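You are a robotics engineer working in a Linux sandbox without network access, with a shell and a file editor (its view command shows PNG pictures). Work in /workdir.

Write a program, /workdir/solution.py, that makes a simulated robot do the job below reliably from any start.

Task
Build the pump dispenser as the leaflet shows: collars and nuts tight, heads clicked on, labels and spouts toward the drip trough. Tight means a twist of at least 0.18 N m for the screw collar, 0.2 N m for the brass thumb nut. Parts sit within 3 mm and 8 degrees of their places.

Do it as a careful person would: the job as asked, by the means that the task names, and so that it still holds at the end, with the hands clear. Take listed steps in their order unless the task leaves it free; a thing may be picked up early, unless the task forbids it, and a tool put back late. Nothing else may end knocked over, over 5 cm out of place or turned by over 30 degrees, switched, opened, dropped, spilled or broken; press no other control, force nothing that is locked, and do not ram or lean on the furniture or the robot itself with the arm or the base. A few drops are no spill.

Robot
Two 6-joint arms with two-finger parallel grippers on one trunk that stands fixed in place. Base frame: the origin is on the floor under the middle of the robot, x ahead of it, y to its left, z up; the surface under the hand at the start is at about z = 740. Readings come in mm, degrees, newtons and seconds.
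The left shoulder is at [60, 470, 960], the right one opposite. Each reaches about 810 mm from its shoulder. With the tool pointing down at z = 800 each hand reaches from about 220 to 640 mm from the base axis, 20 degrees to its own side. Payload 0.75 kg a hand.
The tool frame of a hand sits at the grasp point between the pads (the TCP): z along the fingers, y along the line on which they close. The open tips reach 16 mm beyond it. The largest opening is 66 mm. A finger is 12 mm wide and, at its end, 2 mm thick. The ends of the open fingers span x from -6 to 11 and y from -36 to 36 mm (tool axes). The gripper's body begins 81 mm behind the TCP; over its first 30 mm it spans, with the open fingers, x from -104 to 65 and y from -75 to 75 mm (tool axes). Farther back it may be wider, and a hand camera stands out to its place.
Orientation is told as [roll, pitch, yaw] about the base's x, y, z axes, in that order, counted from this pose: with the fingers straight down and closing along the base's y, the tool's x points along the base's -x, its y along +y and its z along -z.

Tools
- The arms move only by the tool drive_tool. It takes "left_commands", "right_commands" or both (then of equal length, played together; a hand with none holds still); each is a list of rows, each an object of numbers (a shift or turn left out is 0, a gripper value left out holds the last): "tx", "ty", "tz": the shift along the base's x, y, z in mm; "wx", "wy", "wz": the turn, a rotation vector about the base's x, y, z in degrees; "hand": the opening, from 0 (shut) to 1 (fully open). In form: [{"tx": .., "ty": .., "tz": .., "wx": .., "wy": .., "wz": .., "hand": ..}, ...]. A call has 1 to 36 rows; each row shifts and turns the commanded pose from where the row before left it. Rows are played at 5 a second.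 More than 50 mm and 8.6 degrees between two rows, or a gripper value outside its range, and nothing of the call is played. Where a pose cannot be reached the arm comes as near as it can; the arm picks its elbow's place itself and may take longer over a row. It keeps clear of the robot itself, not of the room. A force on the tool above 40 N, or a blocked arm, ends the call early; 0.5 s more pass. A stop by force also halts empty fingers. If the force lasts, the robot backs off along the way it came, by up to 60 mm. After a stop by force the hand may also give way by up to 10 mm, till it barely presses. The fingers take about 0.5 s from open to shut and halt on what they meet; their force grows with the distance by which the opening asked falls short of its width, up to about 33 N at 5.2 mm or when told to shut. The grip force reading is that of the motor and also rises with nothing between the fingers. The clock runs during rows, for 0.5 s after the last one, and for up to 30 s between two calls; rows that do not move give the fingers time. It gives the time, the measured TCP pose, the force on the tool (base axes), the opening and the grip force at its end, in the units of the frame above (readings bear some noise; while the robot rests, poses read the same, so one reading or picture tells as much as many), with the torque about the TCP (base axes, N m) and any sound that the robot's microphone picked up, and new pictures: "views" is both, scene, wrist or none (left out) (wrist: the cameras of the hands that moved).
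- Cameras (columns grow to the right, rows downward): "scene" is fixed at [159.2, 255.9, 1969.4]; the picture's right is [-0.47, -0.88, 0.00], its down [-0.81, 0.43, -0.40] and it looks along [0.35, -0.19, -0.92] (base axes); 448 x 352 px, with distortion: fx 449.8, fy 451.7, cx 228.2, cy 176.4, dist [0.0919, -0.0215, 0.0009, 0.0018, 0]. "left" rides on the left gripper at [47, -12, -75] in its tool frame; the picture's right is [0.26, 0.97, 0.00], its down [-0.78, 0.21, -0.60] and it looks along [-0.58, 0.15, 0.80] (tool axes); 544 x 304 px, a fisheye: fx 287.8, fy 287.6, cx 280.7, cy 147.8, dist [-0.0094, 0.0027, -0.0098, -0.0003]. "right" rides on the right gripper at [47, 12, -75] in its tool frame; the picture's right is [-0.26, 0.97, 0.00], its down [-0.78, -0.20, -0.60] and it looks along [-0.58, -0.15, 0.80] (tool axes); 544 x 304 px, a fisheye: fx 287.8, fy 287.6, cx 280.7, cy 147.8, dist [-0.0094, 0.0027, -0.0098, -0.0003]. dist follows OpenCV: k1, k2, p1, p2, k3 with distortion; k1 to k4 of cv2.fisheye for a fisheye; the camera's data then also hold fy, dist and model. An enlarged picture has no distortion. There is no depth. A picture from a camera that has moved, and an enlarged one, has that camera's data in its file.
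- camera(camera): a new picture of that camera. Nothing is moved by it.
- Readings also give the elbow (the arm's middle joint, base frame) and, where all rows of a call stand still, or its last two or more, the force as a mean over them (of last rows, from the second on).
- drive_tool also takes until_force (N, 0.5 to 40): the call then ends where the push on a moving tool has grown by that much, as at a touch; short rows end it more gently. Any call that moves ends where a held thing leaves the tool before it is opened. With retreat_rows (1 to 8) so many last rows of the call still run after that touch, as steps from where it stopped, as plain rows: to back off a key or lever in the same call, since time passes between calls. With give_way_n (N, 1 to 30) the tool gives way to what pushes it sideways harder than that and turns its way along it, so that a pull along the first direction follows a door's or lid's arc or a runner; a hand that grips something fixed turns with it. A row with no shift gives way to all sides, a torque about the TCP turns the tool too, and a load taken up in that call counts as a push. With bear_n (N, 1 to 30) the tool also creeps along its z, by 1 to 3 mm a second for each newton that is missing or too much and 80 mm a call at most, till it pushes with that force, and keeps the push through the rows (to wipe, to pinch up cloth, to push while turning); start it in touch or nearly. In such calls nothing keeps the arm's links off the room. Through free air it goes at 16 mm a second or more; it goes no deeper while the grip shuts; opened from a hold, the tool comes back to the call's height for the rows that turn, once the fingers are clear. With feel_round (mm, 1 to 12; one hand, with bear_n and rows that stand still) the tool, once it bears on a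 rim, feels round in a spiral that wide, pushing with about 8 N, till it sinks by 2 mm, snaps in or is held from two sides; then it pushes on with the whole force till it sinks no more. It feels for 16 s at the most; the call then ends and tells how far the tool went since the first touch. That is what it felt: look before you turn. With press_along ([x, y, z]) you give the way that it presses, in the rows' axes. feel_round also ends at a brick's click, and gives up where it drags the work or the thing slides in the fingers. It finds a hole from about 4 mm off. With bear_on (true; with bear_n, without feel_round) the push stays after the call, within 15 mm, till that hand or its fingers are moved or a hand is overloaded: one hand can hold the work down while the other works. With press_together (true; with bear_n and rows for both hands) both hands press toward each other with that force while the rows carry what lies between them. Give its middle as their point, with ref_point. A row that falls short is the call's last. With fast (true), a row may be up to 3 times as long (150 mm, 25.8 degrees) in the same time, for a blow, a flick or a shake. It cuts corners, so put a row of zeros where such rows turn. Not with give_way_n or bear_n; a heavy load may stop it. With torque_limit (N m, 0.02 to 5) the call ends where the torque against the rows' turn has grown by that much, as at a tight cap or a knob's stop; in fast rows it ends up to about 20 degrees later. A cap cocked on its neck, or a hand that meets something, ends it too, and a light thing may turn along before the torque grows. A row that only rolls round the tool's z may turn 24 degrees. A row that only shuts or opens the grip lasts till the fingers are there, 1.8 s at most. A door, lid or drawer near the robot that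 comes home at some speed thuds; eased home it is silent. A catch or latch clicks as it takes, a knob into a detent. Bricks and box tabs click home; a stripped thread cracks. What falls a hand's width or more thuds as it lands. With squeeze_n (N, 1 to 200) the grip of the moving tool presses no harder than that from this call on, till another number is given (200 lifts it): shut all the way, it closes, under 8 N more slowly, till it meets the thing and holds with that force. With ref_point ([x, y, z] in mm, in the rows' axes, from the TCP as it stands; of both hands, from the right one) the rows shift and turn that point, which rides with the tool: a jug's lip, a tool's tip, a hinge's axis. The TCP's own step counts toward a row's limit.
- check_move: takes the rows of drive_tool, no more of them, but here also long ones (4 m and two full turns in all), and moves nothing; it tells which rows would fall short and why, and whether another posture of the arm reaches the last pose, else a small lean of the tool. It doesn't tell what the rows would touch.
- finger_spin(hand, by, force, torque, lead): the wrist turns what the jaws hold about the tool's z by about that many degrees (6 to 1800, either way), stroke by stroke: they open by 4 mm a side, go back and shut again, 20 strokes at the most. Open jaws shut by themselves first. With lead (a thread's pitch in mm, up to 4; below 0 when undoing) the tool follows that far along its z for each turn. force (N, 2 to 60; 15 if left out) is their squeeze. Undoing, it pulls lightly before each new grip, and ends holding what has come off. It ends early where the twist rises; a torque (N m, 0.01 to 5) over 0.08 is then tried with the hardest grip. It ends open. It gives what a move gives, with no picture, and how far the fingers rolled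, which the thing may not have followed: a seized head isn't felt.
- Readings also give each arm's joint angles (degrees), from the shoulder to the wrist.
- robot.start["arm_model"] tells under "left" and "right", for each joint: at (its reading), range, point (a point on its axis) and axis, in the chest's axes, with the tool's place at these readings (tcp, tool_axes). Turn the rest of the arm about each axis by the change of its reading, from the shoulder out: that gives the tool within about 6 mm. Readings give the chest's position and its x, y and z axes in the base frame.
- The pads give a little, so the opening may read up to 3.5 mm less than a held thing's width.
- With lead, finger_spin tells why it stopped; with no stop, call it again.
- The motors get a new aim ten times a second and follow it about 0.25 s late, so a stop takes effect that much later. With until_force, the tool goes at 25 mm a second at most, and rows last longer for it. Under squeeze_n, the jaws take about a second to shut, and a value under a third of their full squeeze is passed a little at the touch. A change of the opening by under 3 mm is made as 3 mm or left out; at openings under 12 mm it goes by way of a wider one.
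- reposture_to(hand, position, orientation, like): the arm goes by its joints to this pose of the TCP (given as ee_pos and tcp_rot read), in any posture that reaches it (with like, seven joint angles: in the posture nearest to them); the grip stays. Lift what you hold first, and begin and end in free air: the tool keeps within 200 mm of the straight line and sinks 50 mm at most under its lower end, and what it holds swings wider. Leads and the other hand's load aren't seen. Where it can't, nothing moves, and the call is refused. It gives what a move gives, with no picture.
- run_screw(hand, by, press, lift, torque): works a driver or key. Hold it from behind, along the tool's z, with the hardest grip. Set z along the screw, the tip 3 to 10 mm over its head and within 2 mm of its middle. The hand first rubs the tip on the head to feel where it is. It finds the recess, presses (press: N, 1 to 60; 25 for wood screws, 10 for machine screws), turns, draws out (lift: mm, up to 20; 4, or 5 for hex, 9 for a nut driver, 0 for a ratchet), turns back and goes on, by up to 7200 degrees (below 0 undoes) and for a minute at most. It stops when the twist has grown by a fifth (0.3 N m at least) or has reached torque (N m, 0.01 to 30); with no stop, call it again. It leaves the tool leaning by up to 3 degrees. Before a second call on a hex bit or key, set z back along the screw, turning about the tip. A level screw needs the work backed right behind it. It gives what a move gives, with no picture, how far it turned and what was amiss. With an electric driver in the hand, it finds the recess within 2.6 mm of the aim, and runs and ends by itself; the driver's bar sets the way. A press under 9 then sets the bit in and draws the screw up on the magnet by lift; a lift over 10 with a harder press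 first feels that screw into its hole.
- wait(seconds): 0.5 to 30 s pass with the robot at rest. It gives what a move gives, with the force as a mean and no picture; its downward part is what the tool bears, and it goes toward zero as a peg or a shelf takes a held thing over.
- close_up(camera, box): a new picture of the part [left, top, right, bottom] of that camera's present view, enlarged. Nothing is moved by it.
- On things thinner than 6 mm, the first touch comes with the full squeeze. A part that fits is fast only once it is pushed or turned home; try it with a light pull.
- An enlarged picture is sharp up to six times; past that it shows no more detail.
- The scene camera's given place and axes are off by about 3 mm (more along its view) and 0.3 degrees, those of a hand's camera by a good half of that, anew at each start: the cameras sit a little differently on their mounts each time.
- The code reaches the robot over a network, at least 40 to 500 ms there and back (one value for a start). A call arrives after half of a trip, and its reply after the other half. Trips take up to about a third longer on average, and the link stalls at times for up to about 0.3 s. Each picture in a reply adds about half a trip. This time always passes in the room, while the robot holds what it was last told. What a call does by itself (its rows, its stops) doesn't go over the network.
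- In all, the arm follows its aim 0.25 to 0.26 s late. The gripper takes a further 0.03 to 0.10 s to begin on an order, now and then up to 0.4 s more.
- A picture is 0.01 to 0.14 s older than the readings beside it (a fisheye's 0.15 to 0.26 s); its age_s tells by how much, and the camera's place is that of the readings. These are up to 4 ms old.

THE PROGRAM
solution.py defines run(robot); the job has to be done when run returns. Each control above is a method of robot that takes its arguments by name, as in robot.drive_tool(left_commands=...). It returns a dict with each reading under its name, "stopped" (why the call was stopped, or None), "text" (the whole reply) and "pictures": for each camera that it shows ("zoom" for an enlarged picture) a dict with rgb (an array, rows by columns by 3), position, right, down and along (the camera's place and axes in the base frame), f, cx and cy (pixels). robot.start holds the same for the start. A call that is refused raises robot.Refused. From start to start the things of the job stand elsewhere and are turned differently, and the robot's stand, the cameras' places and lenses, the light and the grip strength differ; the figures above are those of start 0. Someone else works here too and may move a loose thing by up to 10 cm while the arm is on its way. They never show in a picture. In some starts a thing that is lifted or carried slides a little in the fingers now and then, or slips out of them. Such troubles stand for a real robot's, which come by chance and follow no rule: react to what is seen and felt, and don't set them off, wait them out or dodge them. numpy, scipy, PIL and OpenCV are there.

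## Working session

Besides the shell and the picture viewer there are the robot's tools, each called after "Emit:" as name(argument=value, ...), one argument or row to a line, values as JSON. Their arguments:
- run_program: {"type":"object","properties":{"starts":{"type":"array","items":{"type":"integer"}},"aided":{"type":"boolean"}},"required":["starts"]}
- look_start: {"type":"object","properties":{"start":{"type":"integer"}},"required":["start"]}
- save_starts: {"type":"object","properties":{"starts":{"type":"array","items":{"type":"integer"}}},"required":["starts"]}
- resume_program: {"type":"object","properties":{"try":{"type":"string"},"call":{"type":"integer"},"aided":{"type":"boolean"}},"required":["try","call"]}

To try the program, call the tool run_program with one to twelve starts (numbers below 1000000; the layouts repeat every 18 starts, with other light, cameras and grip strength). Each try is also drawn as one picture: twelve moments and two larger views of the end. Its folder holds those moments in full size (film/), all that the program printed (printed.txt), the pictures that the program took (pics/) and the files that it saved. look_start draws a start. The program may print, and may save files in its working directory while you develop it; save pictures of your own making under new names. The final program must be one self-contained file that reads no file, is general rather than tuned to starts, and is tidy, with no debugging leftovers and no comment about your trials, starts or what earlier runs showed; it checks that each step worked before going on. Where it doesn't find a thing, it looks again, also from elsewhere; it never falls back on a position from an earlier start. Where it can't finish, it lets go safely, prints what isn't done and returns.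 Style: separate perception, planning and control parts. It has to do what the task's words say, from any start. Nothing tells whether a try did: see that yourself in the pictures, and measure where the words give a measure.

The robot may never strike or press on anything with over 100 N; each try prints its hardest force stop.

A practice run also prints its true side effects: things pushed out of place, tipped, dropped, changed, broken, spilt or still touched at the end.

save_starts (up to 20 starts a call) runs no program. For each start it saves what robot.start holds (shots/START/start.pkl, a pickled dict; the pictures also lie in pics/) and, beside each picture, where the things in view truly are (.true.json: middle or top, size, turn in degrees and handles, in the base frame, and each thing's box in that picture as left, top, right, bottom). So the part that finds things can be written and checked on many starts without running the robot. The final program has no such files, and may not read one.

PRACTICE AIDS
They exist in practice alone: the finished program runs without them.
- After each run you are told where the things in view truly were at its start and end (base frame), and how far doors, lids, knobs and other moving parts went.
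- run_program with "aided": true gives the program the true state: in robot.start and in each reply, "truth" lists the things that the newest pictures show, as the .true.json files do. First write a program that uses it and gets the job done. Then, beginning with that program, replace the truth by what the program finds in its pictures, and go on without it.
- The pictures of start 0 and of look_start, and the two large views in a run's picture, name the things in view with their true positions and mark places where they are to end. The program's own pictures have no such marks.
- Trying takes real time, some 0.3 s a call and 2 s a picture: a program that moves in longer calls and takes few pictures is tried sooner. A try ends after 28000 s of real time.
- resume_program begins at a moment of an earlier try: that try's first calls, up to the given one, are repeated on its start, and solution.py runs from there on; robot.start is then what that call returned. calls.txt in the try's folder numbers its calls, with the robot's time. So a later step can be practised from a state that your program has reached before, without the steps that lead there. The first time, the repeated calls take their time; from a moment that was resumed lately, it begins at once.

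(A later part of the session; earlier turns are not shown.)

View /workdir/view/a.png

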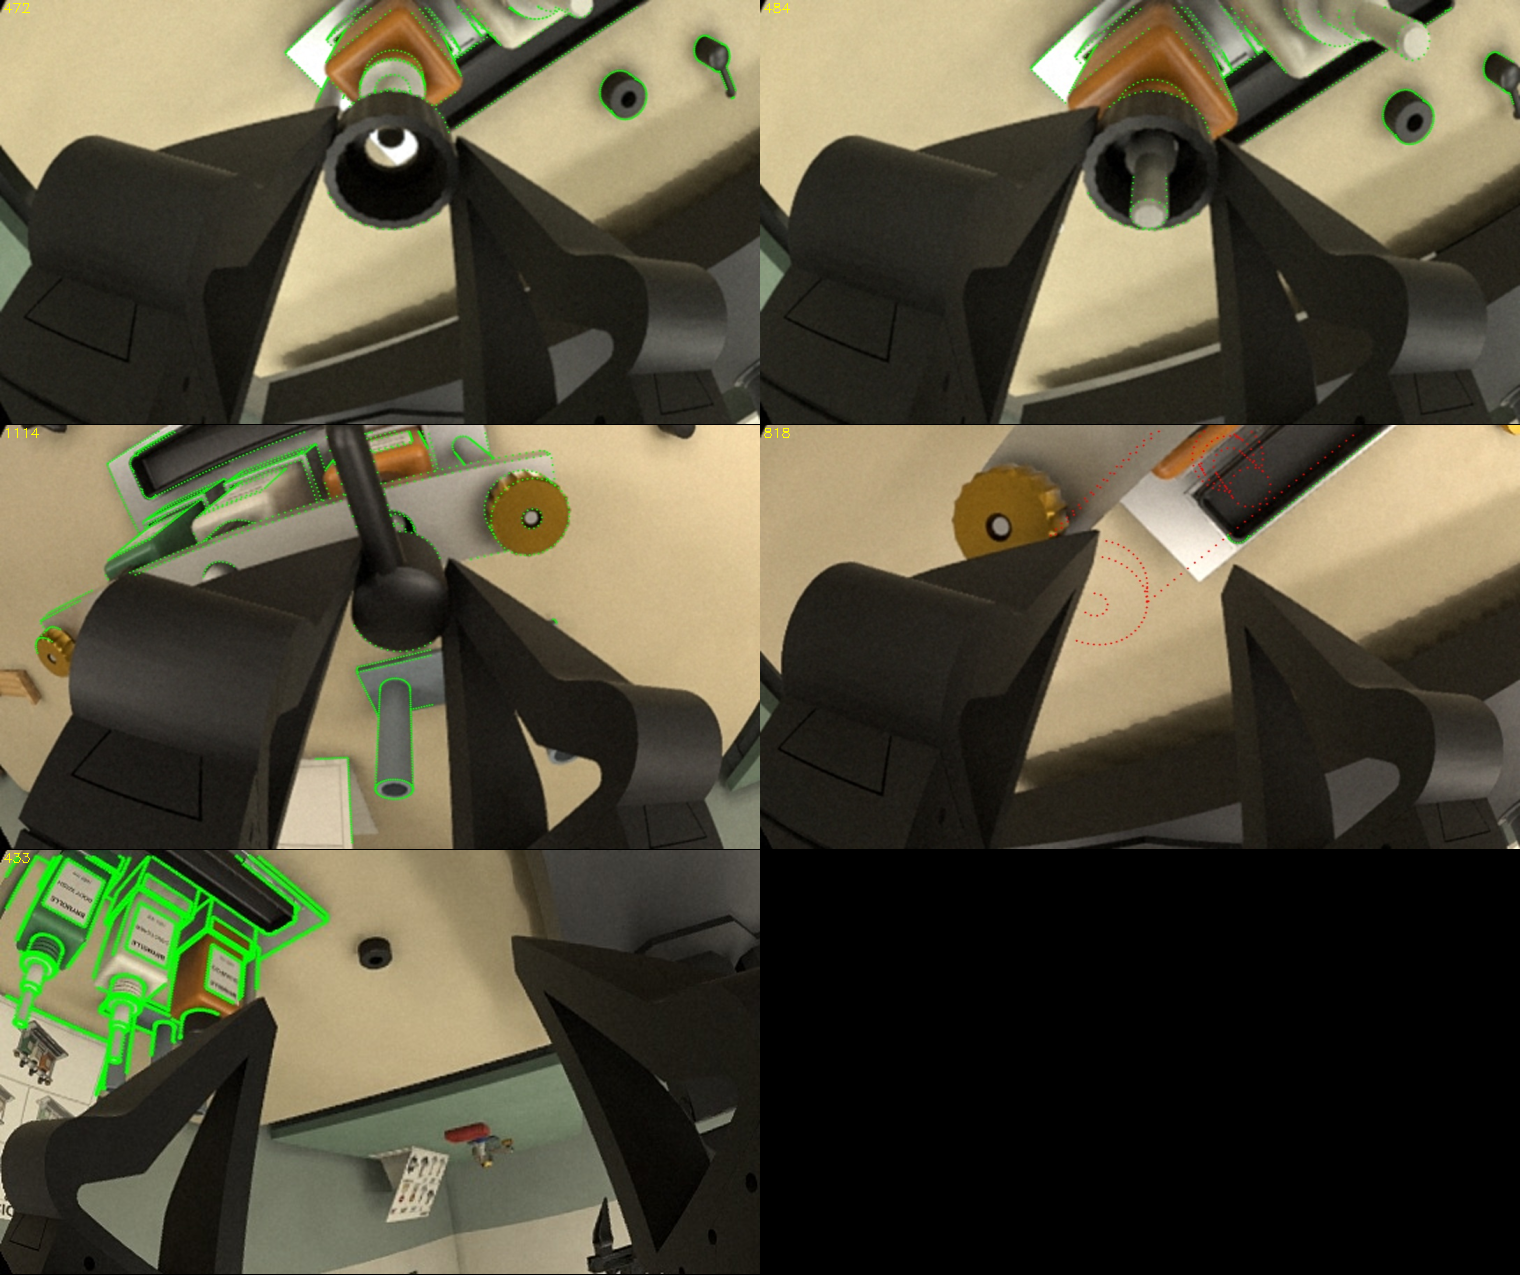

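```bash
cd /workdir; ls; wc -l src/*; du -sh runs
```

```text
dev
keep
pics
runs
shots
solution.py
src
start0
view
   271 src/a_geometry.py
   293 src/b_parts.py
   261 src/c_view.py
   208 src/d_world.py
   291 src/e_eyes.py
   545 src/f_plan.py
   204 src/g_arm.py
   265 src/h_robot.py
   126 src/i_fasten.py
   202 src/j_job.py
  2666 total
1.7G	runs
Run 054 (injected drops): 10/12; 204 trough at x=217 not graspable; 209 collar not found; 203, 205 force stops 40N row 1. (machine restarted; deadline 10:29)
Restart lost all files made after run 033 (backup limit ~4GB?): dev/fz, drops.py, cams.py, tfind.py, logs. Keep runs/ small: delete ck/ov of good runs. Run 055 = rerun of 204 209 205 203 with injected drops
```

```bash
cd /workdir; cat src/h_robot*
```

```text
# ======================================================================================
# Control: finding and handling the parts
# ======================================================================================

class Robot:
    """The two arms and their cameras."""

    def __init__(self, robot):
        self.robot, self.world = robot, World(robot.start)
        self.arms = {side: Arm(robot, self.world, side) for side in SIDES}

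    def use(self, side):
        """Gives one arm, once the other is out of its way."""
        for other in self.arms.values():
            if other.side != side and other.hand.joints[0] > -10:
                other.rest()
        return self.arms[side]

    def clear_view(self, area):
        """Swings each arm aside until it hides as little as it can of an area from the scene camera."""
        sight = Sight(self.world, self.world.overview, self.world.scene)
        pixels = sight.project(table_grid(20, area))

        def hidden(side, swing):
            hulls = arm_hulls(side, Arm.REST + (swing, 0, 0, 0, 0, 0), FULL_OPENING)
            return sight.view.pick(sight.cover(hulls), pixels).sum()

        for side, arm in self.arms.items():
            arm.rest(min((0, -40, -75), key=functools.partial(hidden, side)))

    def survey(self, area):
        """An enlarged view of an area from the scene camera."""
        self.clear_view(area)
        overview, tiles = self.world.overview, []
        counts = np.ceil((area[1] - area[0]) / 305).astype(int)
        for cell in np.ndindex(*counts):
            middle = area[0] + (np.add(cell, 0.5) / counts) * (area[1] - area[0])
            point = apply(inverse(overview.pose), (*middle, TABLE_Z + 30))
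            radius = np.max((area[1] - area[0]) / counts) / 2 + 54
            half = radius * overview.focal / point[2] * overview.size / overview.size[1]
            corner = np.clip(overview.project(point) - half, 0, np.maximum(overview.size - 2 * half, 0))
            box = np.r_[corner, np.minimum(corner + 2 * half, overview.size)].astype(int).tolist()
            tiles.append(View(self.robot.close_up(camera="scene", box=box)["pictures"]["zoom"]))
        return Sight(self.world, stitched(tiles), self.world.scene)

    def peer_at(self, point, *wanted, side=None, azimuth=None):
        """Looks at a point with a hand camera; None if no arm gets there."""
        sides = [side] if side else sorted(SIDES, key=lambda side: reach_to(side, point))
        plan = plan_look([self.world.hands[side] for side in sides], point, azimuth)
        if not plan:
            return None
        arm = self.use(plan[0].side)
        arm.travel(plan[1], None if arm.hand.held else FULL_OPENING)
        return arm.look(*wanted)

    def read_label(self, flask):
        """Looks at a flask's faces until it is clear which bears the label, and spins its model to suit."""
        faces = sorted((0, 90, 180, 270), key=lambda face: abs(wrap(yaw_of(flask.pose) + face)))
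        for face in list(faces):
            pose = spun(flask.pose, face)
            sight = face in faces and self.peer_at(apply(pose, LABEL), flask, azimuth=yaw_of(pose))
            if sight:
                self.insist_on(flask, sight)
                faces = ([face for face in faces if sight.printed(flask, face)]
                         or [face for face in faces if sight.printed(flask, face) is None])
            if len(faces) == 1:
                self.world.hand_over(flask, flask.parent, faces[0])
                return
        raise Setback(f"the label of the {flask.kind.name} cannot be made out")

    @staticmethod
    def insist_on(thing, sight):
        """Gives up on a thing that a hand does not see, and marks the posture so that it next looks from another."""
        if not sight.confirms(thing):
            hand = sight.camera.parent
            hand.failures.append(hand.true_joints)
            thing.refuted.append(thing.pose)
            thing.lost, thing.root.lost = True, not sight.confirms(thing.root)
            raise Setback(f"the {thing.kind.name} is not where it was")

    def sights_of(self, *areas):
        """Yields (view, area): the scene camera's of each area, then the hands', beginning with what was hidden."""
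        for area in areas:
            sight = self.survey(area).track()
            yield sight, area
        grid = table_grid(20, area)
        hidden, middle = grid[~sight.view.shows(sight.project(grid))], np.mean(areas[0], axis=0)
        spots = table_grid(200, area + [(90,), (-10,)])
        promise = [5 * len(nearby(hidden, spot, 130)) - np.linalg.norm(spot[:2] - middle) for spot in spots]
        for spot in spots[np.argsort(promise)[::-1]]:
            sight = self.peer_at(spot)
            if sight:
                yield sight, area

    def locate(self, things):
        """Looks for things as they are laid out until all are found."""
        return any(all([sight.find(thing, area) for thing in things if thing.lost])
                   for sight, area in self.sights_of(TABLE_AREA))

    def search_for(self, thing):
        """Looks for a thing that has been moved or has fallen, from near to far."""
        for sight, area in self.sights_of(around(thing.position, 150), TABLE_TOP):
            if sight.recall(thing):
                return True
            if sight.find(thing, area, tumbled=True):
                if len(thing.refuted) > 2:
                    self.look_closer(thing)
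                return True
        return False

    def look_closer(self, thing):
        """Has a hand make out how a thing lies."""
        middle, thing.lost = thing.skin.mean(0), True
        sight = self.peer_at(middle)
        if sight:
            sight.find(thing, around(middle, 30), tumbled=True)
        thing.lost = False

    def grasp(self, carry):
        arm, thing, handle = self.use(carry.hand.side), carry.thing, carry.handle
        planned, opening = thing.position, grasp_width(handle, thing.pose @ carry.grip)

        def tool(back):
            if np.linalg.norm(thing.position - planned) > 20:
                raise Setback(f"the {thing.kind.name} has moved")
            return above_table(thing.pose @ carry.grip, opening) @ pose_of(-back * UP)

        thing.handle, clear = handle, way_out(tool(0), thing)
        arm.travel(tool(clear + 25), handle.approach)
        self.insist_on(thing, arm.look(thing))
        arm.go(tool(clear + 4))
        self.insist_on(thing, arm.align(lambda: tool(clear + 4), [thing], (opening - handle.width) / 7))
        arm.go(tool(0), 15, opening)
        arm.align(lambda: tool(0), [thing], 1.5, 3, height_weight=0.7)
        if not arm.grips(handle):
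            arm.hand.failures.append(arm.hand.true_joints)
            arm.set_opening(handle.approach)
            arm.go(tool(clear + 25))
            self.world.loosen(thing, 5 * ON_TABLE)
            raise Setback(f"the fingers missed the {thing.kind.name}")
        arm.give.unsettle(0.1)
        return arm

    def pick(self, carry):
        arm, thing = self.grasp(carry), carry.thing
        arm.hand.held, thing.fitted, thing.haunts, thing.refuted = thing, False, [(thing.parent, thing.local)], []
        self.world.hand_over(thing, arm.hand)
        pads = arm.hand.pose @ pose_of(PAD)
        if thing.kind is BAR and arm.hand.opening < BAR_WEB:
            roll = roll_of(arm.hand.pose) * unit(np.cross(pads[:3, 1], UP))
            thing.local = inverse(arm.hand.pose) @ twist_about(thing.grip_point, np.r_[0, 0, 0, roll]) @ thing.pose
        self.world.loosen(thing, (0.7, 2, 0.5, 1.5, 1.5, 2), pads)
        miss = np.r_[(pads[:3, 3] - thing.grip_point), 0, 0, 0]
        across = np.r_[pads[:3, 1], 0, 0, 0] / (2 if thing.handle in thing.kind.handles[1:] else 0.3)
        self.world.measure(thing, arm.hand, thing.grip_point, np.outer(across, across), across * (across @ miss))
        arm.go(shifted(arm.hand.pose, thing.kind.lift * UP))
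        return arm

    def release(self, arm, thing):
        """Opens the fingers a little and backs off a thing."""
        arm.set_opening(thing.handle.release)
        arm.go(arm.hand.pose @ pose_of(-(way_out(arm.hand.pose, thing) + 15) * UP))
        self.world.loosen(thing, (1, 1, 2, 1.5, 1.5, 2))

    def set_down(self, arm, spots):
        """Puts the held thing on the first of some spots that the hand gets to."""
        thing = arm.hand.held
        goals = (easiest_goal(self.world, arm.hand, spot, 30) for spot in spots)
        goal = next((goal for goal in goals if goal is not None), None)
        if goal is None:
            raise Setback(f"there is nowhere to put the {thing.kind.name}")

        def tool(height):
            pose = resting(thing.kind, levelled(goal @ inverse(thing.local)) @ thing.local) @ inverse(thing.local)
            return shifted(above_table(pose, thing.handle.release), height * UP)

        arm.travel(tool(18))
        arm.look(thing)
        arm.go(tool(-1), 8, push=TOUCH)
        self.world.hand_over(thing, None)
        arm.hand.held = None
        self.release(arm, thing)
        settled = resting(thing.kind, thing.pose)
        if tilt_of(settled) < 45:
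            settled = upright(*thing.position[:2], yaw=yaw_of(thing.pose))
        self.world.loosen(thing, np.array([1, 1, 5, 5, 5, 0.5]) * (1 + abs(tilt_of(thing.pose) - tilt_of(settled)) / 6))
        self.world.constrain(thing, None, settled, 100 * ON_TABLE + rocking(settled))
        thing.lost = not arm.look(thing).confirms(thing)

    def shift(self, thing, keep_clear=NO_POINTS):
        """Moves a thing to a free spot near the builder; False if there is no way."""
        plan = plan_shift(self.world, thing, keep_clear)
        if plan:
            self.set_down(self.pick(plan[0]), plan[1:])
        return bool(plan)

    def insert(self, arm, place):
        """Lowers the held part into a place. Where it lands on a rim, it is lifted and tried a little aside."""
        thing, world = arm.hand.held, self.world
        wanted, grip = [thing, place.stand, place.host], thing.local
        goal = easiest_goal(world, arm.hand, place.pose, place.rise)
        if goal is None:
            raise Setback(f"the {thing.kind.name} cannot be put in as it is held")
        spin, hover = yaw_of(goal) - yaw_of(place.pose), max(place.rims[0] + 15, 45)

        def tool(height, aside=(0, 0)):
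            if np.linalg.norm(twist_between(grip, thing.local)[3:]) > 12:
                raise Setback(f"the {thing.kind.name} has turned in the fingers")
            return shifted(spun(place.pose, spin), (*aside, height)) @ inverse(thing.local)

        def sinks(aim, below, pace=6):
            arm.go(aim, pace, push=TOUCH)
            return place.miss(thing)[2] < below

        def get_past(rim):
            misses = []
            while len(misses) < 18:
                aside = next_aim(misses)
                if not sinks(tool(rim + 4, aside), rim + 16, 15):
                    break
                arm.align(lambda: tool(rim + 4, aside), wanted, 1.0, 3)
                misses.append(place.miss(thing)[:2])
                if sinks(tool(max(rim - 8, -2), aside), rim - 2.5):
                    if rim > place.rims[-1] or rim < place.proud + 10 or sinks(tool(-2.5, aside), 5):
                        return
                arm.allow_for_slip()
            world.loosen(place.host, 1.5 * ON_TABLE)
            raise Setback(f"the {thing.kind.name} does not go in")

        if thing.kind.thread:
            spin += WRIST_TURN - arm.hand.readings_for(tool(0))[5]
        thing.haunts += place.haunts(spin)
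        for crosswise in (0, 90 * np.sign(arm.hand.readings_for(tool(0))[5]))[thing.kind is BAR:]:
            arm.travel(spun(tool(hover), crosswise))        # a part may hide the stand unless it is held crosswise
            sight = arm.look(*wanted)
            if sight.confirms(place.stand) or place.stand in sight.quality:
                break
        self.insist_on(place.stand, sight)
        if crosswise:
            arm.go(tool(hover), 45)
        for rim in place.rims:
            get_past(rim)
        world.hand_over(thing, place.host)
        arm.hand.held, place.thing, place.wound, place.fast = None, thing, 0.0, False
        world.loosen(thing, (1, 1, 1, 1, 1, 1))
        world.constrain(thing, place.host, spun(place.pose, spin), (0.6, 0.6, 100, 1, 1, 100))

    def drag(self, stand, drag):
        """Pulls the stand a little at a time, and leaves off if the fingers ride up the pocket's wall."""
        arm = self.use(drag.hand.side)
        arm.travel(stand.pose @ drag.hook @ pose_of(-55 * UP), 0)
        arm.align(lambda: stand.pose @ drag.hook @ pose_of(-55 * UP), [stand], 4, 3)
        arm.go(stand.pose @ drag.hook, 15)
        start, slack = arm.hand.pose, 20 * unit(drag.shift)
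        for pull in np.linspace(0, drag.shift + slack, 3 + int(np.linalg.norm(drag.shift) / 40))[1:]:
            arm.go(shifted(start, pull), 12, push=6 * unit(drag.shift) - 6 * UP)
            if arm.hand.position[2] > start[2, 3] + 10:
                break
        moved = (arm.hand.position - start[:3, 3]) * (1, 1, 0) - slack
        arm.go(shifted(start, moved), push=TOUCH)
        arm.go(arm.hand.pose @ pose_of(-55 * UP))
        self.world.put(stand, None, shifted(stand.pose, moved), (8, 8, 0.15, 0.15, 0.15, 8))
        stand.lost = not arm.look(stand).confirms(stand)
```

```bash
cd /workdir; cat src/j_job*
```

```text
# ======================================================================================
# The job
# ======================================================================================

class Job(Robot):
    LAID_OUT = (STAND, SHAMPOO, BODY_WASH, RACK, BAR, CONDITIONER, TROUGH) + 3 * (HEAD,) + 3 * (COLLAR,) + 2 * (NUT,)

    def __init__(self, robot):
        super().__init__(robot)
        self.leaflet, self.cradle = Thing(self.world, LEAFLET), Thing(self.world, CRADLE)
        self.laid_out = [Thing(self.world, kind) for kind in self.LAID_OUT]
        self.tubes = [Thing(self.world, TUBE) for _ in SLEEVE_YS]
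        self.stand, self.rack, self.bar = (self.laid_out[self.LAID_OUT.index(kind)] for kind in (STAND, RACK, BAR))
        self.builder = self.arms[BUILDER]
        self.places = leaflet_places(self.stand)

    def take_stock(self):
        """Finds all things, and calibrates each hand against them."""
        world = self.world
        for arm in self.arms.values():
            arm.get_in_step()
        self.clear_view(TABLE_AREA)
        if self.leaflet.lost:
            overview = Sight(world, View(self.robot.camera(camera="scene")["pictures"]["scene"]), world.scene)
            overview.find(self.leaflet, TABLE_AREA + [(300, 0), (150, 0)])
        if not self.locate(self.laid_out):
            raise Setback("not found: " + ", ".join(thing.kind.name for thing in self.laid_out if thing.lost))
        world.put(self.cradle, None, shifted(self.bar.pose, -CRADLE_TOP * UP), 3 * ON_TABLE)
        for tube, y in zip(self.tubes, SLEEVE_YS):
            world.put(tube, self.rack, pose_of((0, y, SLEEVE_TOP)), (1.5, 1.5, 0.3, 0.5, 0.5, 0.1))
        for side, thing in (("right", self.bar), ("left", self.stand)):
            sight = self.peer_at(thing.position + (-60, 0, 0), thing, side=side)
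            (sight or self.arms[side].sight()).calibrate()

    def bring_stand(self, leeway=-4.0):
        """Clears the way and drags the stand until the builder reaches all of it."""
        for _ in range(20):
            if beyond_reach(self.stand.pose) < leeway:
                return
            drag = plan_drag(self.world, self.stand)
            if not drag:
                break
            rooms = drag_room(self.stand, drag)
            blocking = in_the_way(self.world, self.stand, *rooms)
            if not blocking:
                self.drag(self.stand, drag)
            elif not any(self.shift(thing, np.vstack(rooms)) for thing in blocking):
                break
            self.recover()
        raise Setback("the stand cannot be brought into reach")

    def plan_fit(self, place, thing):
        return plan_carry(self.world, self.builder.hand, thing, place.pose, place.rise, True)

    def fetch(self, place):
        """Has the builder pick up a part for a place, after those out of its reach or fallen were set up for it."""
        used = [other.thing for other in self.places if other.done]
        parts = [place.thing] if place.thing else [thing for thing in self.world.all(place.kind) if thing not in used]
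        for thing in 5 * parts:
            if self.plan_fit(place, thing).cost == np.inf and self.shift(thing):
                self.recover()
        if place.kind in FLASKS:
            self.read_label(parts[0])
        carry = min((self.plan_fit(place, thing) for thing in parts), key=lambda carry: carry.cost)
        if carry.cost == np.inf:
            raise Setback(f"no {place.kind.name} can be taken to its place")
        self.pick(carry)

    def take_hold(self, place):
        """Grips a part that is in its place already, and turns it to face the right way."""
        carry = self.plan_fit(place, place.thing)
        if carry.cost == np.inf:
            raise Setback(f"the {place.kind.name} cannot be gripped in its place")
        arm = self.grasp(carry)
        back = twist_about(place.thing.position, place.miss(place.thing) * (0, 0, 0, 0, 0, -1))
        arm.go(back @ arm.hand.pose, push=TOUCH)
        place.thing.local = spun(place.thing.local, yaw_of(back))

    def fit(self, place):
        """One part of the leaflet. After a setback, it goes on from where the part has got to."""
        self.bring_stand(leeway=12)
        thing = place.thing = next(filter(place.bears, self.world.all(place.kind)), None)
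        if not (thing and place.seats(thing) and (place.fast or not place.proud)):
            self.builder.heard = ""
            if thing and place.proud and place.holds(thing):
                self.take_hold(place)
            else:
                self.fetch(place)
                self.insert(self.builder, place)
            self.fasten(place)
        self.check(place)

    def fasten(self, place):
        """Screws or presses the gripped part home, if it needs that, and lets go of it."""
        arm, thing = self.builder, place.thing
        thing.fitted = True
        try:
            if place.proud and not place.fast:
                place.fast = Screwing(arm, place).run() if place.kind.thread else snaps_on(arm)
            if place.kind is TROUGH:
                rub_in(arm, place)
        finally:
            self.release(arm, thing)
            self.world.loosen(self.stand, 0.5 * ON_TABLE)
        if place.kind is HEAD:
            self.world.loosen(thing, (0, 0, 5, 0, 0, 0))
            if not place.fast and arm.look(thing, self.stand).confirms(thing):
                place.fast = press_with_fingertips(arm, thing)

    def check(self, place):
        """Sees that a part sits right: from where the hand is, or else from elsewhere."""
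        thing = place.thing
        if not (self.builder.look(thing, self.stand).confirms(thing) and place.seats(thing)) or place.kind is TROUGH:
            self.world.loosen(thing, (2, 2, 3, 3, 3, 4))
            sights = [self.peer_at(thing.grip_point, thing, self.stand, azimuth=yaw_of(self.stand.pose) + side)
                      for side in place.sides]
            thing.lost = not any(sight and sight.confirms(thing) for sight in sights)
            self.recover()
        if place.kind in FLASKS and place.holds(thing):
            self.read_label(thing)
        if not place.seats(thing):
            raise Setback(f"the {place.kind.name} does not sit right")
        if place.kind.thread and not place.fast:
            raise Setback(f"the {place.kind.name} does not get tight")
        place.done = thing.fitted = True

    def inspect(self):
        """A last look from the front; a head that has been turned since it was fitted is turned back."""
        heads = [place for place in self.places if place.kind is HEAD]
        for place in heads:
            self.world.loosen(place.thing, (0, 0, 0, 0, 0, 6))
        things = [place.thing for place in heads]
        sight = self.peer_at(things[1].position, *things, azimuth=yaw_of(self.stand.pose))
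        for place in heads:
            place.done = bool(sight) and sight.confirms(place.thing) and place.seats(place.thing)
            if not place.done:
                self.fit(place)

    def put_away(self, arm):
        """Frees a hand: a tube goes back into the rack if it can, anything else onto the table."""
        thing = arm.hand.held
        sleeve = thing.kind is TUBE and free_sleeve(self.world, self.rack)
        if sleeve and easiest_goal(self.world, arm.hand, sleeve.pose, sleeve.rise) is not None:
            self.insert(arm, sleeve)
            self.release(arm, thing)
        else:
            self.set_down(arm, parking_spots(self.world, arm.hand))

    def find_lost(self):
        things = self.laid_out + self.tubes
        for thing in 3 * things:
            if thing.lost and not self.search_for(thing):
                break
        for thing in things:
            if thing.lost:
                raise Setback(f"the {thing.kind.name} cannot be found")

    def recover(self):
        """Finds what has been lost, and frees the hands."""
        self.find_lost()
        for arm in self.arms.values():
            if arm.hand.held:
                self.put_away(arm)
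                self.find_lost()

    def steps(self):
        fits = [functools.partial(self.fit, place) for place in self.places]
        return [self.take_stock, self.bring_stand, *fits, self.inspect]

    def attempt(self, step, tries=20):
        """Does a step, trying again after each setback."""
        for left in reversed(range(tries)):
            try:
                if step != self.take_stock:
                    self.recover()
                return step()
            except MISHAPS as setback:
                if not left:
                    raise
                print(f"Trying again, as {setback}.")

    def wind_up(self):
        """Lets go of what is held, takes the hands clear and tells what is left undone."""
        for _, arm in itertools.product(range(3), self.arms.values()):
            with contextlib.suppress(*MISHAPS):
                if arm.hand.held:
                    self.put_away(arm)
            with contextlib.suppress(*MISHAPS):
                arm.rest()
        undone = [place.kind.name for place in self.places if not place.done]
        print("Not done: " + ", ".join(undone) + "." if undone else "The dispenser is built.")


def run(robot):
    job = Job(robot)
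    try:
        for step in job.steps():
            job.attempt(step)
    except MISHAPS as setback:
        print(f"Giving up, as {setback}.")
    finally:
        job.wind_up()
```

```bash
cd /workdir; cat src/e_eyes*
```

```text
# ======================================================================================
# Perception: tracking known things and finding new ones
# ======================================================================================

ON_TABLE = np.array([1.0, 1.0, 0.0, 0.0, 0.0, 1.0])      # the ways in which a standing thing can move
GOOD_MATCH = 0.5


class Sight:
    """One view of the world."""

    def __init__(self, world, view, camera):
        self.world, self.view, self.camera = world, view, camera
        self.quality, self.in_plain_view = {}, []
        hulls = []
        for hand in world.hands.values():
            if hand is camera.parent:
                hulls += [apply(hand.pose, hull) for hull in finger_hulls(hand.opening)]
            else:
                hulls += arm_hulls(hand.side, hand.true_joints, hand.opening)
        blank = view.rgb.max(axis=2) == 0 if camera is world.scene else False
        view.hidden = cv2.dilate(self.cover(hulls) | blank, np.ones((9, 9))) > 0

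    def project(self, points):
        return self.view.project(apply(inverse(self.camera.pose), points))

    def cover(self, hulls):
        return self.view.cover([apply(inverse(self.camera.pose), hull) for hull in hulls])

    def screens(self, *but):
        return [thing.body for thing in self.world.all() if thing not in but]

    def rating(self, thing):
        """How well a thing, with all that it bears, has matched."""
        return np.median([quality for other, quality in self.quality.items() if thing in (other, other.root)] or 0)

    def confirms(self, thing):
        return self.rating(thing) > GOOD_MATCH

    def fit(self, things, slack=np.zeros(6)):
        """Matches things as one rigid group; None if too little of them is in view."""
        bodies, screens = [thing.body for thing in things], self.screens(*things)
        seen = outline(self.view, self.camera.pose, bodies, screens)
        if len(seen) < max(10, len(bodies[0][0].points) / 16 - 12) or seen.breadth < 2:
            return None
        pivot = seen.points.mean(0)
        covariance = self.world.doubt(things[0], self.camera, pivot) + np.diag(np.square(slack) + 0.05)
        return fit(self.view, self.camera.pose, bodies, screens, seen, pivot, covariance)

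    def believe(self, frame, found, roughness=1.0):
        """Feeds a match to the filter, allowing for small errors of the models."""
        ray = found.pivot - self.camera.position
        error = roughness * max(0.2, 0.4 * np.linalg.norm(ray) / self.view.focal[0])
        share = error / (np.linalg.norm(found.seen.points.std(0)) + 1)
        noise = np.diag([error ** 2] * 3 + [np.degrees(share) ** 2] * 3)
        noise[:3, :3] += np.outer(ray, ray) * share ** 2
        damping = np.linalg.inv(np.eye(6) + found.information @ noise)
        self.world.measure(frame, self.camera, found.pivot, damping @ found.information, damping @ found.pull)

    def track(self, *wanted):
        """Finds the camera's pose from all that stands in view, then the pose of each thing."""
        standing = [thing for thing in self.world.all() if not isinstance(thing.root, Hand)]
        standing.sort(key=lambda thing: np.linalg.norm(thing.position - self.camera.position))
        steady = [thing for thing in standing if self.steady(thing)]
        if steady and np.trace(self.world.doubt(steady[0], self.camera, steady[0].position)) > 6:
            found = self.fit(steady)
            if found and found.quality > 0.4 and len(found.seen) > 100:
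                self.believe(steady[np.bincount(found.seen.owner).argmax()], found, roughness=4)
        for thing in sorted(self.world.all(), key=lambda thing: -len(thing.kind.shape.points)):
            if thing in wanted or (thing in steady and self.is_landmark(thing)):
                self.follow(thing, thing in wanted)
        if any(map(self.confirms, self.quality)):
            for thing in self.in_plain_view:
                thing.lost = self.rating(thing) < (0.42 if thing.kind is STAND else 0.25)
        return self

    def calibrate(self):
        """Finds how a hand camera sits on its mount from its own fingers."""
        hand = self.camera.parent
        bare = copy.copy(self.view)
        bare.hidden = np.zeros_like(bare.hidden)
        found = refine(bare, self.camera.pose, [(finger_shape(hand.opening), hand.pose)], hand.position,
                       self.world.doubt(hand, self.camera, hand.position), reaches=(10, 6, 4, 3, 2))
        if found.quality > GOOD_MATCH:
            self.believe(hand, found)

    def steady(self, thing):
        return np.trace(self.world.doubt(thing, self.world.scene, thing.position)[:2, :2]) < 40

    def pixel_size(self, kind, position):
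        return kind.shape.radius * self.view.focal[0] / np.linalg.norm(position - self.camera.position)

    def is_landmark(self, thing):
        return self.pixel_size(thing.kind, thing.position) > 14 and thing.kind is not CRADLE

    def follow(self, thing, insist):
        found = self.fit([thing])
        if not found:
            return
        if grade(thing, found) < (0.55 if thing.kind is STAND else 0.65 * insist) and not thing.fitted:
            found = self.refit(thing, found)
        if insist and grade(thing, found) < GOOD_MATCH and look_alikes(thing):
            found = self.refit(thing, found, self.best_look_alike(thing, found.motion @ thing.pose))
        self.quality[thing] = grade(thing, found)
        if self.quality[thing] > GOOD_MATCH:
            self.believe(thing, found, roughness=4 if thing.kind is LEAFLET else 1)
        if thing.parent is None and len(found.seen) > (250 if thing.kind is STAND else 50):
            self.in_plain_view.append(thing)

    def refit(self, thing, found, swap=np.eye(4)):
        """Searches more widely for a thing, with its model moved by a swap; keeps to that if it is clearly better."""
        slack = 5 * ON_TABLE if thing.parent is None else np.array([2, 2, 2, 4, 4, 4])
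        local, thing.local = thing.local, thing.local @ swap
        wider = self.fit([thing], slack)
        if wider and grade(thing, wider) > max(GOOD_MATCH, grade(thing, found) + 0.12):
            self.world.loosen(thing, slack, pose_of(wider.pivot))
            return wider
        thing.local = local
        return found

    def best_look_alike(self, thing, pose):
        screens = self.screens(thing)

        def matched_points(swap):
            return refine(self.view, self.camera.pose, [(thing.kind.shape, pose @ swap)], pose[:3, 3], np.eye(6),
                          screens, reaches=(3,)).agreement.sum()

        return max(look_alikes(thing), key=matched_points)

    def printed(self, flask, face):
        """Whether there is print on the face that lies so many degrees round a flask; None if it isn't seen."""
        pose, eye = spun(flask.pose, face), self.camera.position
        y, z = np.meshgrid(np.arange(-14, 15), np.arange(-12, 13))
        points = apply(pose, np.dstack([0 * y, y, z]) + LABEL)
        pixels, brush = self.project(points), np.ones((7, 7))
        seen = self.view.shows(pixels) & in_sight(eye, points.reshape(-1, 3), self.screens(flask)).reshape(y.shape)
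        seen = cv2.erode(seen.astype(np.uint8), brush) > 0
        if seen.mean() < 0.6 or unit(apply(pose, LABEL) - eye) @ pose[:3, 0] < 0.3:
            return None
        ink = cv2.morphologyEx(self.view.sample(pixels)[..., 0], cv2.MORPH_BLACKHAT, brush)
        return bool(np.percentile(ink[seen], 90) > 2.5)

    def colours(self):
        """Each pixel's colour against the table's, as the kinds' colour bounds take it."""
        pixels = self.project(table_grid(15))
        smooth = np.log(cv2.blur(self.view.rgb, (3, 3)).astype(np.float32) + 10)
        table = self.view.pick(smooth, pixels[self.view.shows(pixels)])
        red, green, blue = np.moveaxis(smooth - (np.median(table, axis=0) if len(table) else 0), 2, 0)
        return np.dstack([green, red - green, blue - green])

    def unexplained(self, kind, near):
        """The patches of a kind's colour that belong to no known thing and are not far too large."""
        known = self.cover([apply(thing.pose, hull) for thing in self.world.all() for hull in thing.kind.shape.hulls])
        mask = cv2.inRange(self.colours, *kind.colour)
        mask[self.view.hidden | (cv2.dilate(known, np.ones((7, 7))) > 0)] = 0
        radius = self.pixel_size(kind, near)
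        _, patches, sizes, _ = cv2.connectedComponentsWithStats(mask)
        mask[sizes[patches, cv2.CC_STAT_AREA] > 12 * radius ** 2] = 0
        mask = cv2.morphologyEx(mask, cv2.MORPH_CLOSE, np.ones((1 + 2 * int(radius / 10),) * 2))
        return np.pad(mask[1:-1, 1:-1], 1) > 0

    def colour_share(self, thing):
        """How much of a thing, of all that nothing stands in front of, shows in its own colour."""
        points = apply(thing.pose, thing.kind.shape.skin * (0.8, 0.8, 0.95))
        pixels = self.project(points[in_sight(self.camera.position, points, self.screens(thing))])
        coloured = self.view.pick(cv2.inRange(self.colours, *thing.kind.colour), pixels) > 0
        return np.sum(coloured & self.view.shows(pixels)) / (len(pixels) + 1)

    def right_way_up(self, kind, pose):
        """Whether the shading on top of a collar or nut bears out the end on which a pose has it."""
        if not kind.flat or abs(pose[2, 2]) < 0.7:
            return True
        rim = kind.shape.skin[np.linalg.norm(kind.shape.skin[:, :2], axis=1) > kind.flat[1]]
        top = pose_of((*pose[:2, 3], apply(pose, rim)[:, 2].max()))
        rings = [hoops(0 * UP, UP, radius, 1)[0] @ turn(9 * radius * UP) for radius in np.linspace(*kind.flat, 12)]
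        dim, bright = np.percentile(self.view.sample(self.project(apply(top, rings)))[..., 0], (12, 88))
        return (bright - dim < 0.16 * (bright + 5)) == (pose[2, 2] > 0)

    def detect(self, thing, rest, area):
        """The best (score, pose, match) of a thing that rests in the given way in an area."""
        kind, shape = thing.kind, thing.kind.shape
        load = [other for other in self.world.things if other is thing or (other.root is thing and not other.lost)]
        mask = np.any([self.unexplained(part, (*np.mean(area, 0), TABLE_Z)) for part in {one.kind for one in load}], 0)
        core = apply(rest, shape.core)
        rest, core = shifted(rest, core.mean(0) * (-1, -1, 0)), core - core.mean(0) * (1, 1, 0)
        spots = self.world.on_floor(table_grid(8 if shape.radius > 70 else 4, area), thing)
        blurred = cv2.blur(mask.astype(np.float32), (15, 15))
        pixels = self.project(spots + core.mean(0))
        spots = spots[self.view.shows(pixels) & (self.view.pick(blurred, pixels) > 0.1)]
        period = kind.span if tilt_of(rest) < 45 or (tilt_of(rest) > 135 and not kind.span) else 360
        yaws = np.arange(-period / 2, period / 2 + 0.1, 6 if shape.radius > 70 else 10) + yaw_of(thing.pose)
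        filled = np.array([self.view.pick(mask, self.project(spots[:, None] + core @ turn(yaw * UP).T)).mean(1)
                           for yaw in yaws])
        best = 0, None, None
        for attempt in range(8):
            if not filled.size or filled.max() < 0.2 or best[0] > (0.85 if attempt < 2 else kind.score):
                break
            spot = spots[filled.max(0).argmax()]
            near = np.linalg.norm(spots - spot, axis=1) < 30
            variants = [np.r_[spots[near][row.argmax()] - spot, yaw * UP]
                        for yaw, row in zip(wrap(yaws), filled[:, near]) if row.max() > 0.85 * filled.max()]
            pose = shifted(rest, spot)
            corners = spot + core.mean(0) + corners_of([-np.ones(3), np.ones(3)]) * (shape.radius + 15)
            found = match(self.view.crop(self.project(corners), 10), self.camera.pose,
                          [(part.kind.shape, pose @ inverse(thing.pose) @ part.pose) for part in load], spot,
                          np.diag([400, 400, 0.01, 0.01, 0.01, 1e6]), max(10, shape.radius / 8) * np.eye(6)[:2],
                          variants, self.screens())
            pose = found.motion @ pose
            pixels = self.project(apply(pose, shape.core))
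            coloured, shown = self.view.pick(mask, pixels).mean(), self.view.shows(pixels).mean()
            score = found.quality * min(1, 5 * coloured, 1.5 * shown)
            best = max(best, (score, pose, found), key=lambda item: item[0])
            filled[:, near] = 0
        return best

    def likelihood(self, thing, pose):
        """Favours a pose that accounts for much of a thing's colour, is upright and hasn't been refuted twice."""
        silhouette = self.cover([apply(pose, hull) for hull in thing.kind.shape.hulls])
        coloured = np.count_nonzero(silhouette & cv2.inRange(self.colours, *thing.kind.colour))
        alike = [old for old in thing.refuted[1:]
                 if np.linalg.norm((old - pose)[:3, 3]) < 40 and abs(tilt_of(old) - tilt_of(pose)) < 45]
        return 0.5 * np.log(coloured + 20) - tilt_of(pose) / 3000 - 0.1 * len(alike)

    def find(self, thing, area=TABLE_AREA, tumbled=False):
        """Looks for a lost thing as it is laid out, or in any way that it may lie, and puts it back in the world."""
        kind = thing.kind
        finds = [self.detect(thing, rest, area) for rest in (kind.rests if tumbled else kind.rests[:1])]
        finds = [(score, pose, found) for score, pose, found in finds
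                 if score > kind.score and (not tumbled or self.right_way_up(kind, pose))]
        if finds:
            self.quality[thing], pose, found = max(finds, key=lambda item: item[0] + self.likelihood(thing, item[1]))
            leaning = np.array([0, 0, 6, 4, 4, 0]) * (tumbled and thing.handle is not None and kind.span == 180)
            self.world.put(thing, None, pose, 30 * ON_TABLE + rocking(pose) + leaning)
            found.pivot, found.pull = apply(found.motion, found.pivot), np.zeros(6)
            self.believe(thing, found)
            thing.fitted, thing.haunts = False, []
        return bool(finds)

    def recall(self, thing):
        """Looks for a lost thing where it has sat, or may have dropped in."""
        last = thing.parent, thing.local
        for parent, local in [last] + thing.haunts:
            if isinstance(parent, Thing) and parent.known:
                self.world.put(thing, parent, local, (1, 1, 2, 1.5, 1.5, 15 if thing.kind is HEAD else 2))
                self.follow(thing, False)
                if self.quality.get(thing, 0) > GOOD_MATCH and self.colour_share(thing) > 0.15:
                    return True
        (thing.parent, thing.local), thing.lost = last, True
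        return False


def grade(thing, found):
    """The quality of a thing's match. Only its ends show that a long thing has slid, only its spout a head's turn."""
    shape, index, telling = thing.kind.shape, found.seen.index, []
    if thing.kind in (STAND, TROUGH, BAR):
        telling = found.agreement[np.abs(shape.tangents[index, 1]) < 0.7]
    elif thing.kind is HEAD and tilt_of(thing.pose) < 45:
        telling = found.agreement[shape.points[index, 0] < SPOUT_X]
    return min(found.quality, np.mean(telling) + 0.05) if len(telling) > 8 else found.quality


def look_alikes(thing):
    """The moves in a thing's own frame that hardly change its outline: a head's turns, a lying flask's end for end."""
    if thing.kind is HEAD and tilt_of(thing.pose) < 45:
        return [pose_of(0 * UP, turn(angle * UP)) for angle in range(3, 360, 3)]
    if thing.kind in FLASKS and tilt_of(thing.pose) > 45:
        return [pose_of(BODY_TOP * UP, turn(OVER))]
    return []


def rocking(pose):
    """The errors of a thing's height and tilt as it rests on the table."""
    return np.full(6, 0.15) if tilt_of(pose) < 45 else np.array([1, 1, 1, 3, 3, 3])


def stitched(views):
    """Joins enlarged pictures from one camera into a single view."""
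    focal = np.median([view.focal[0] for view in views])
    low = np.min([-view.centre / view.focal for view in views], axis=0) * focal
    high = np.max([(view.size - view.centre) / view.focal for view in views], axis=0) * focal
    width, height = (high - low).astype(int)
    rgb = np.zeros((height, width, 3), np.uint8)
    for view in views:
        scale = focal / view.focal
        cv2.warpAffine(view.rgb, np.c_[np.diag(scale), -low - scale * view.centre], (width, height), rgb,
                       cv2.INTER_LINEAR, cv2.BORDER_TRANSPARENT)
    right, down, along, position = views[0].pose[:3].T
    return View(dict(rgb=rgb, right=right, down=down, along=along, position=position, f=focal, cx=-low[0], cy=-low[1]))
```

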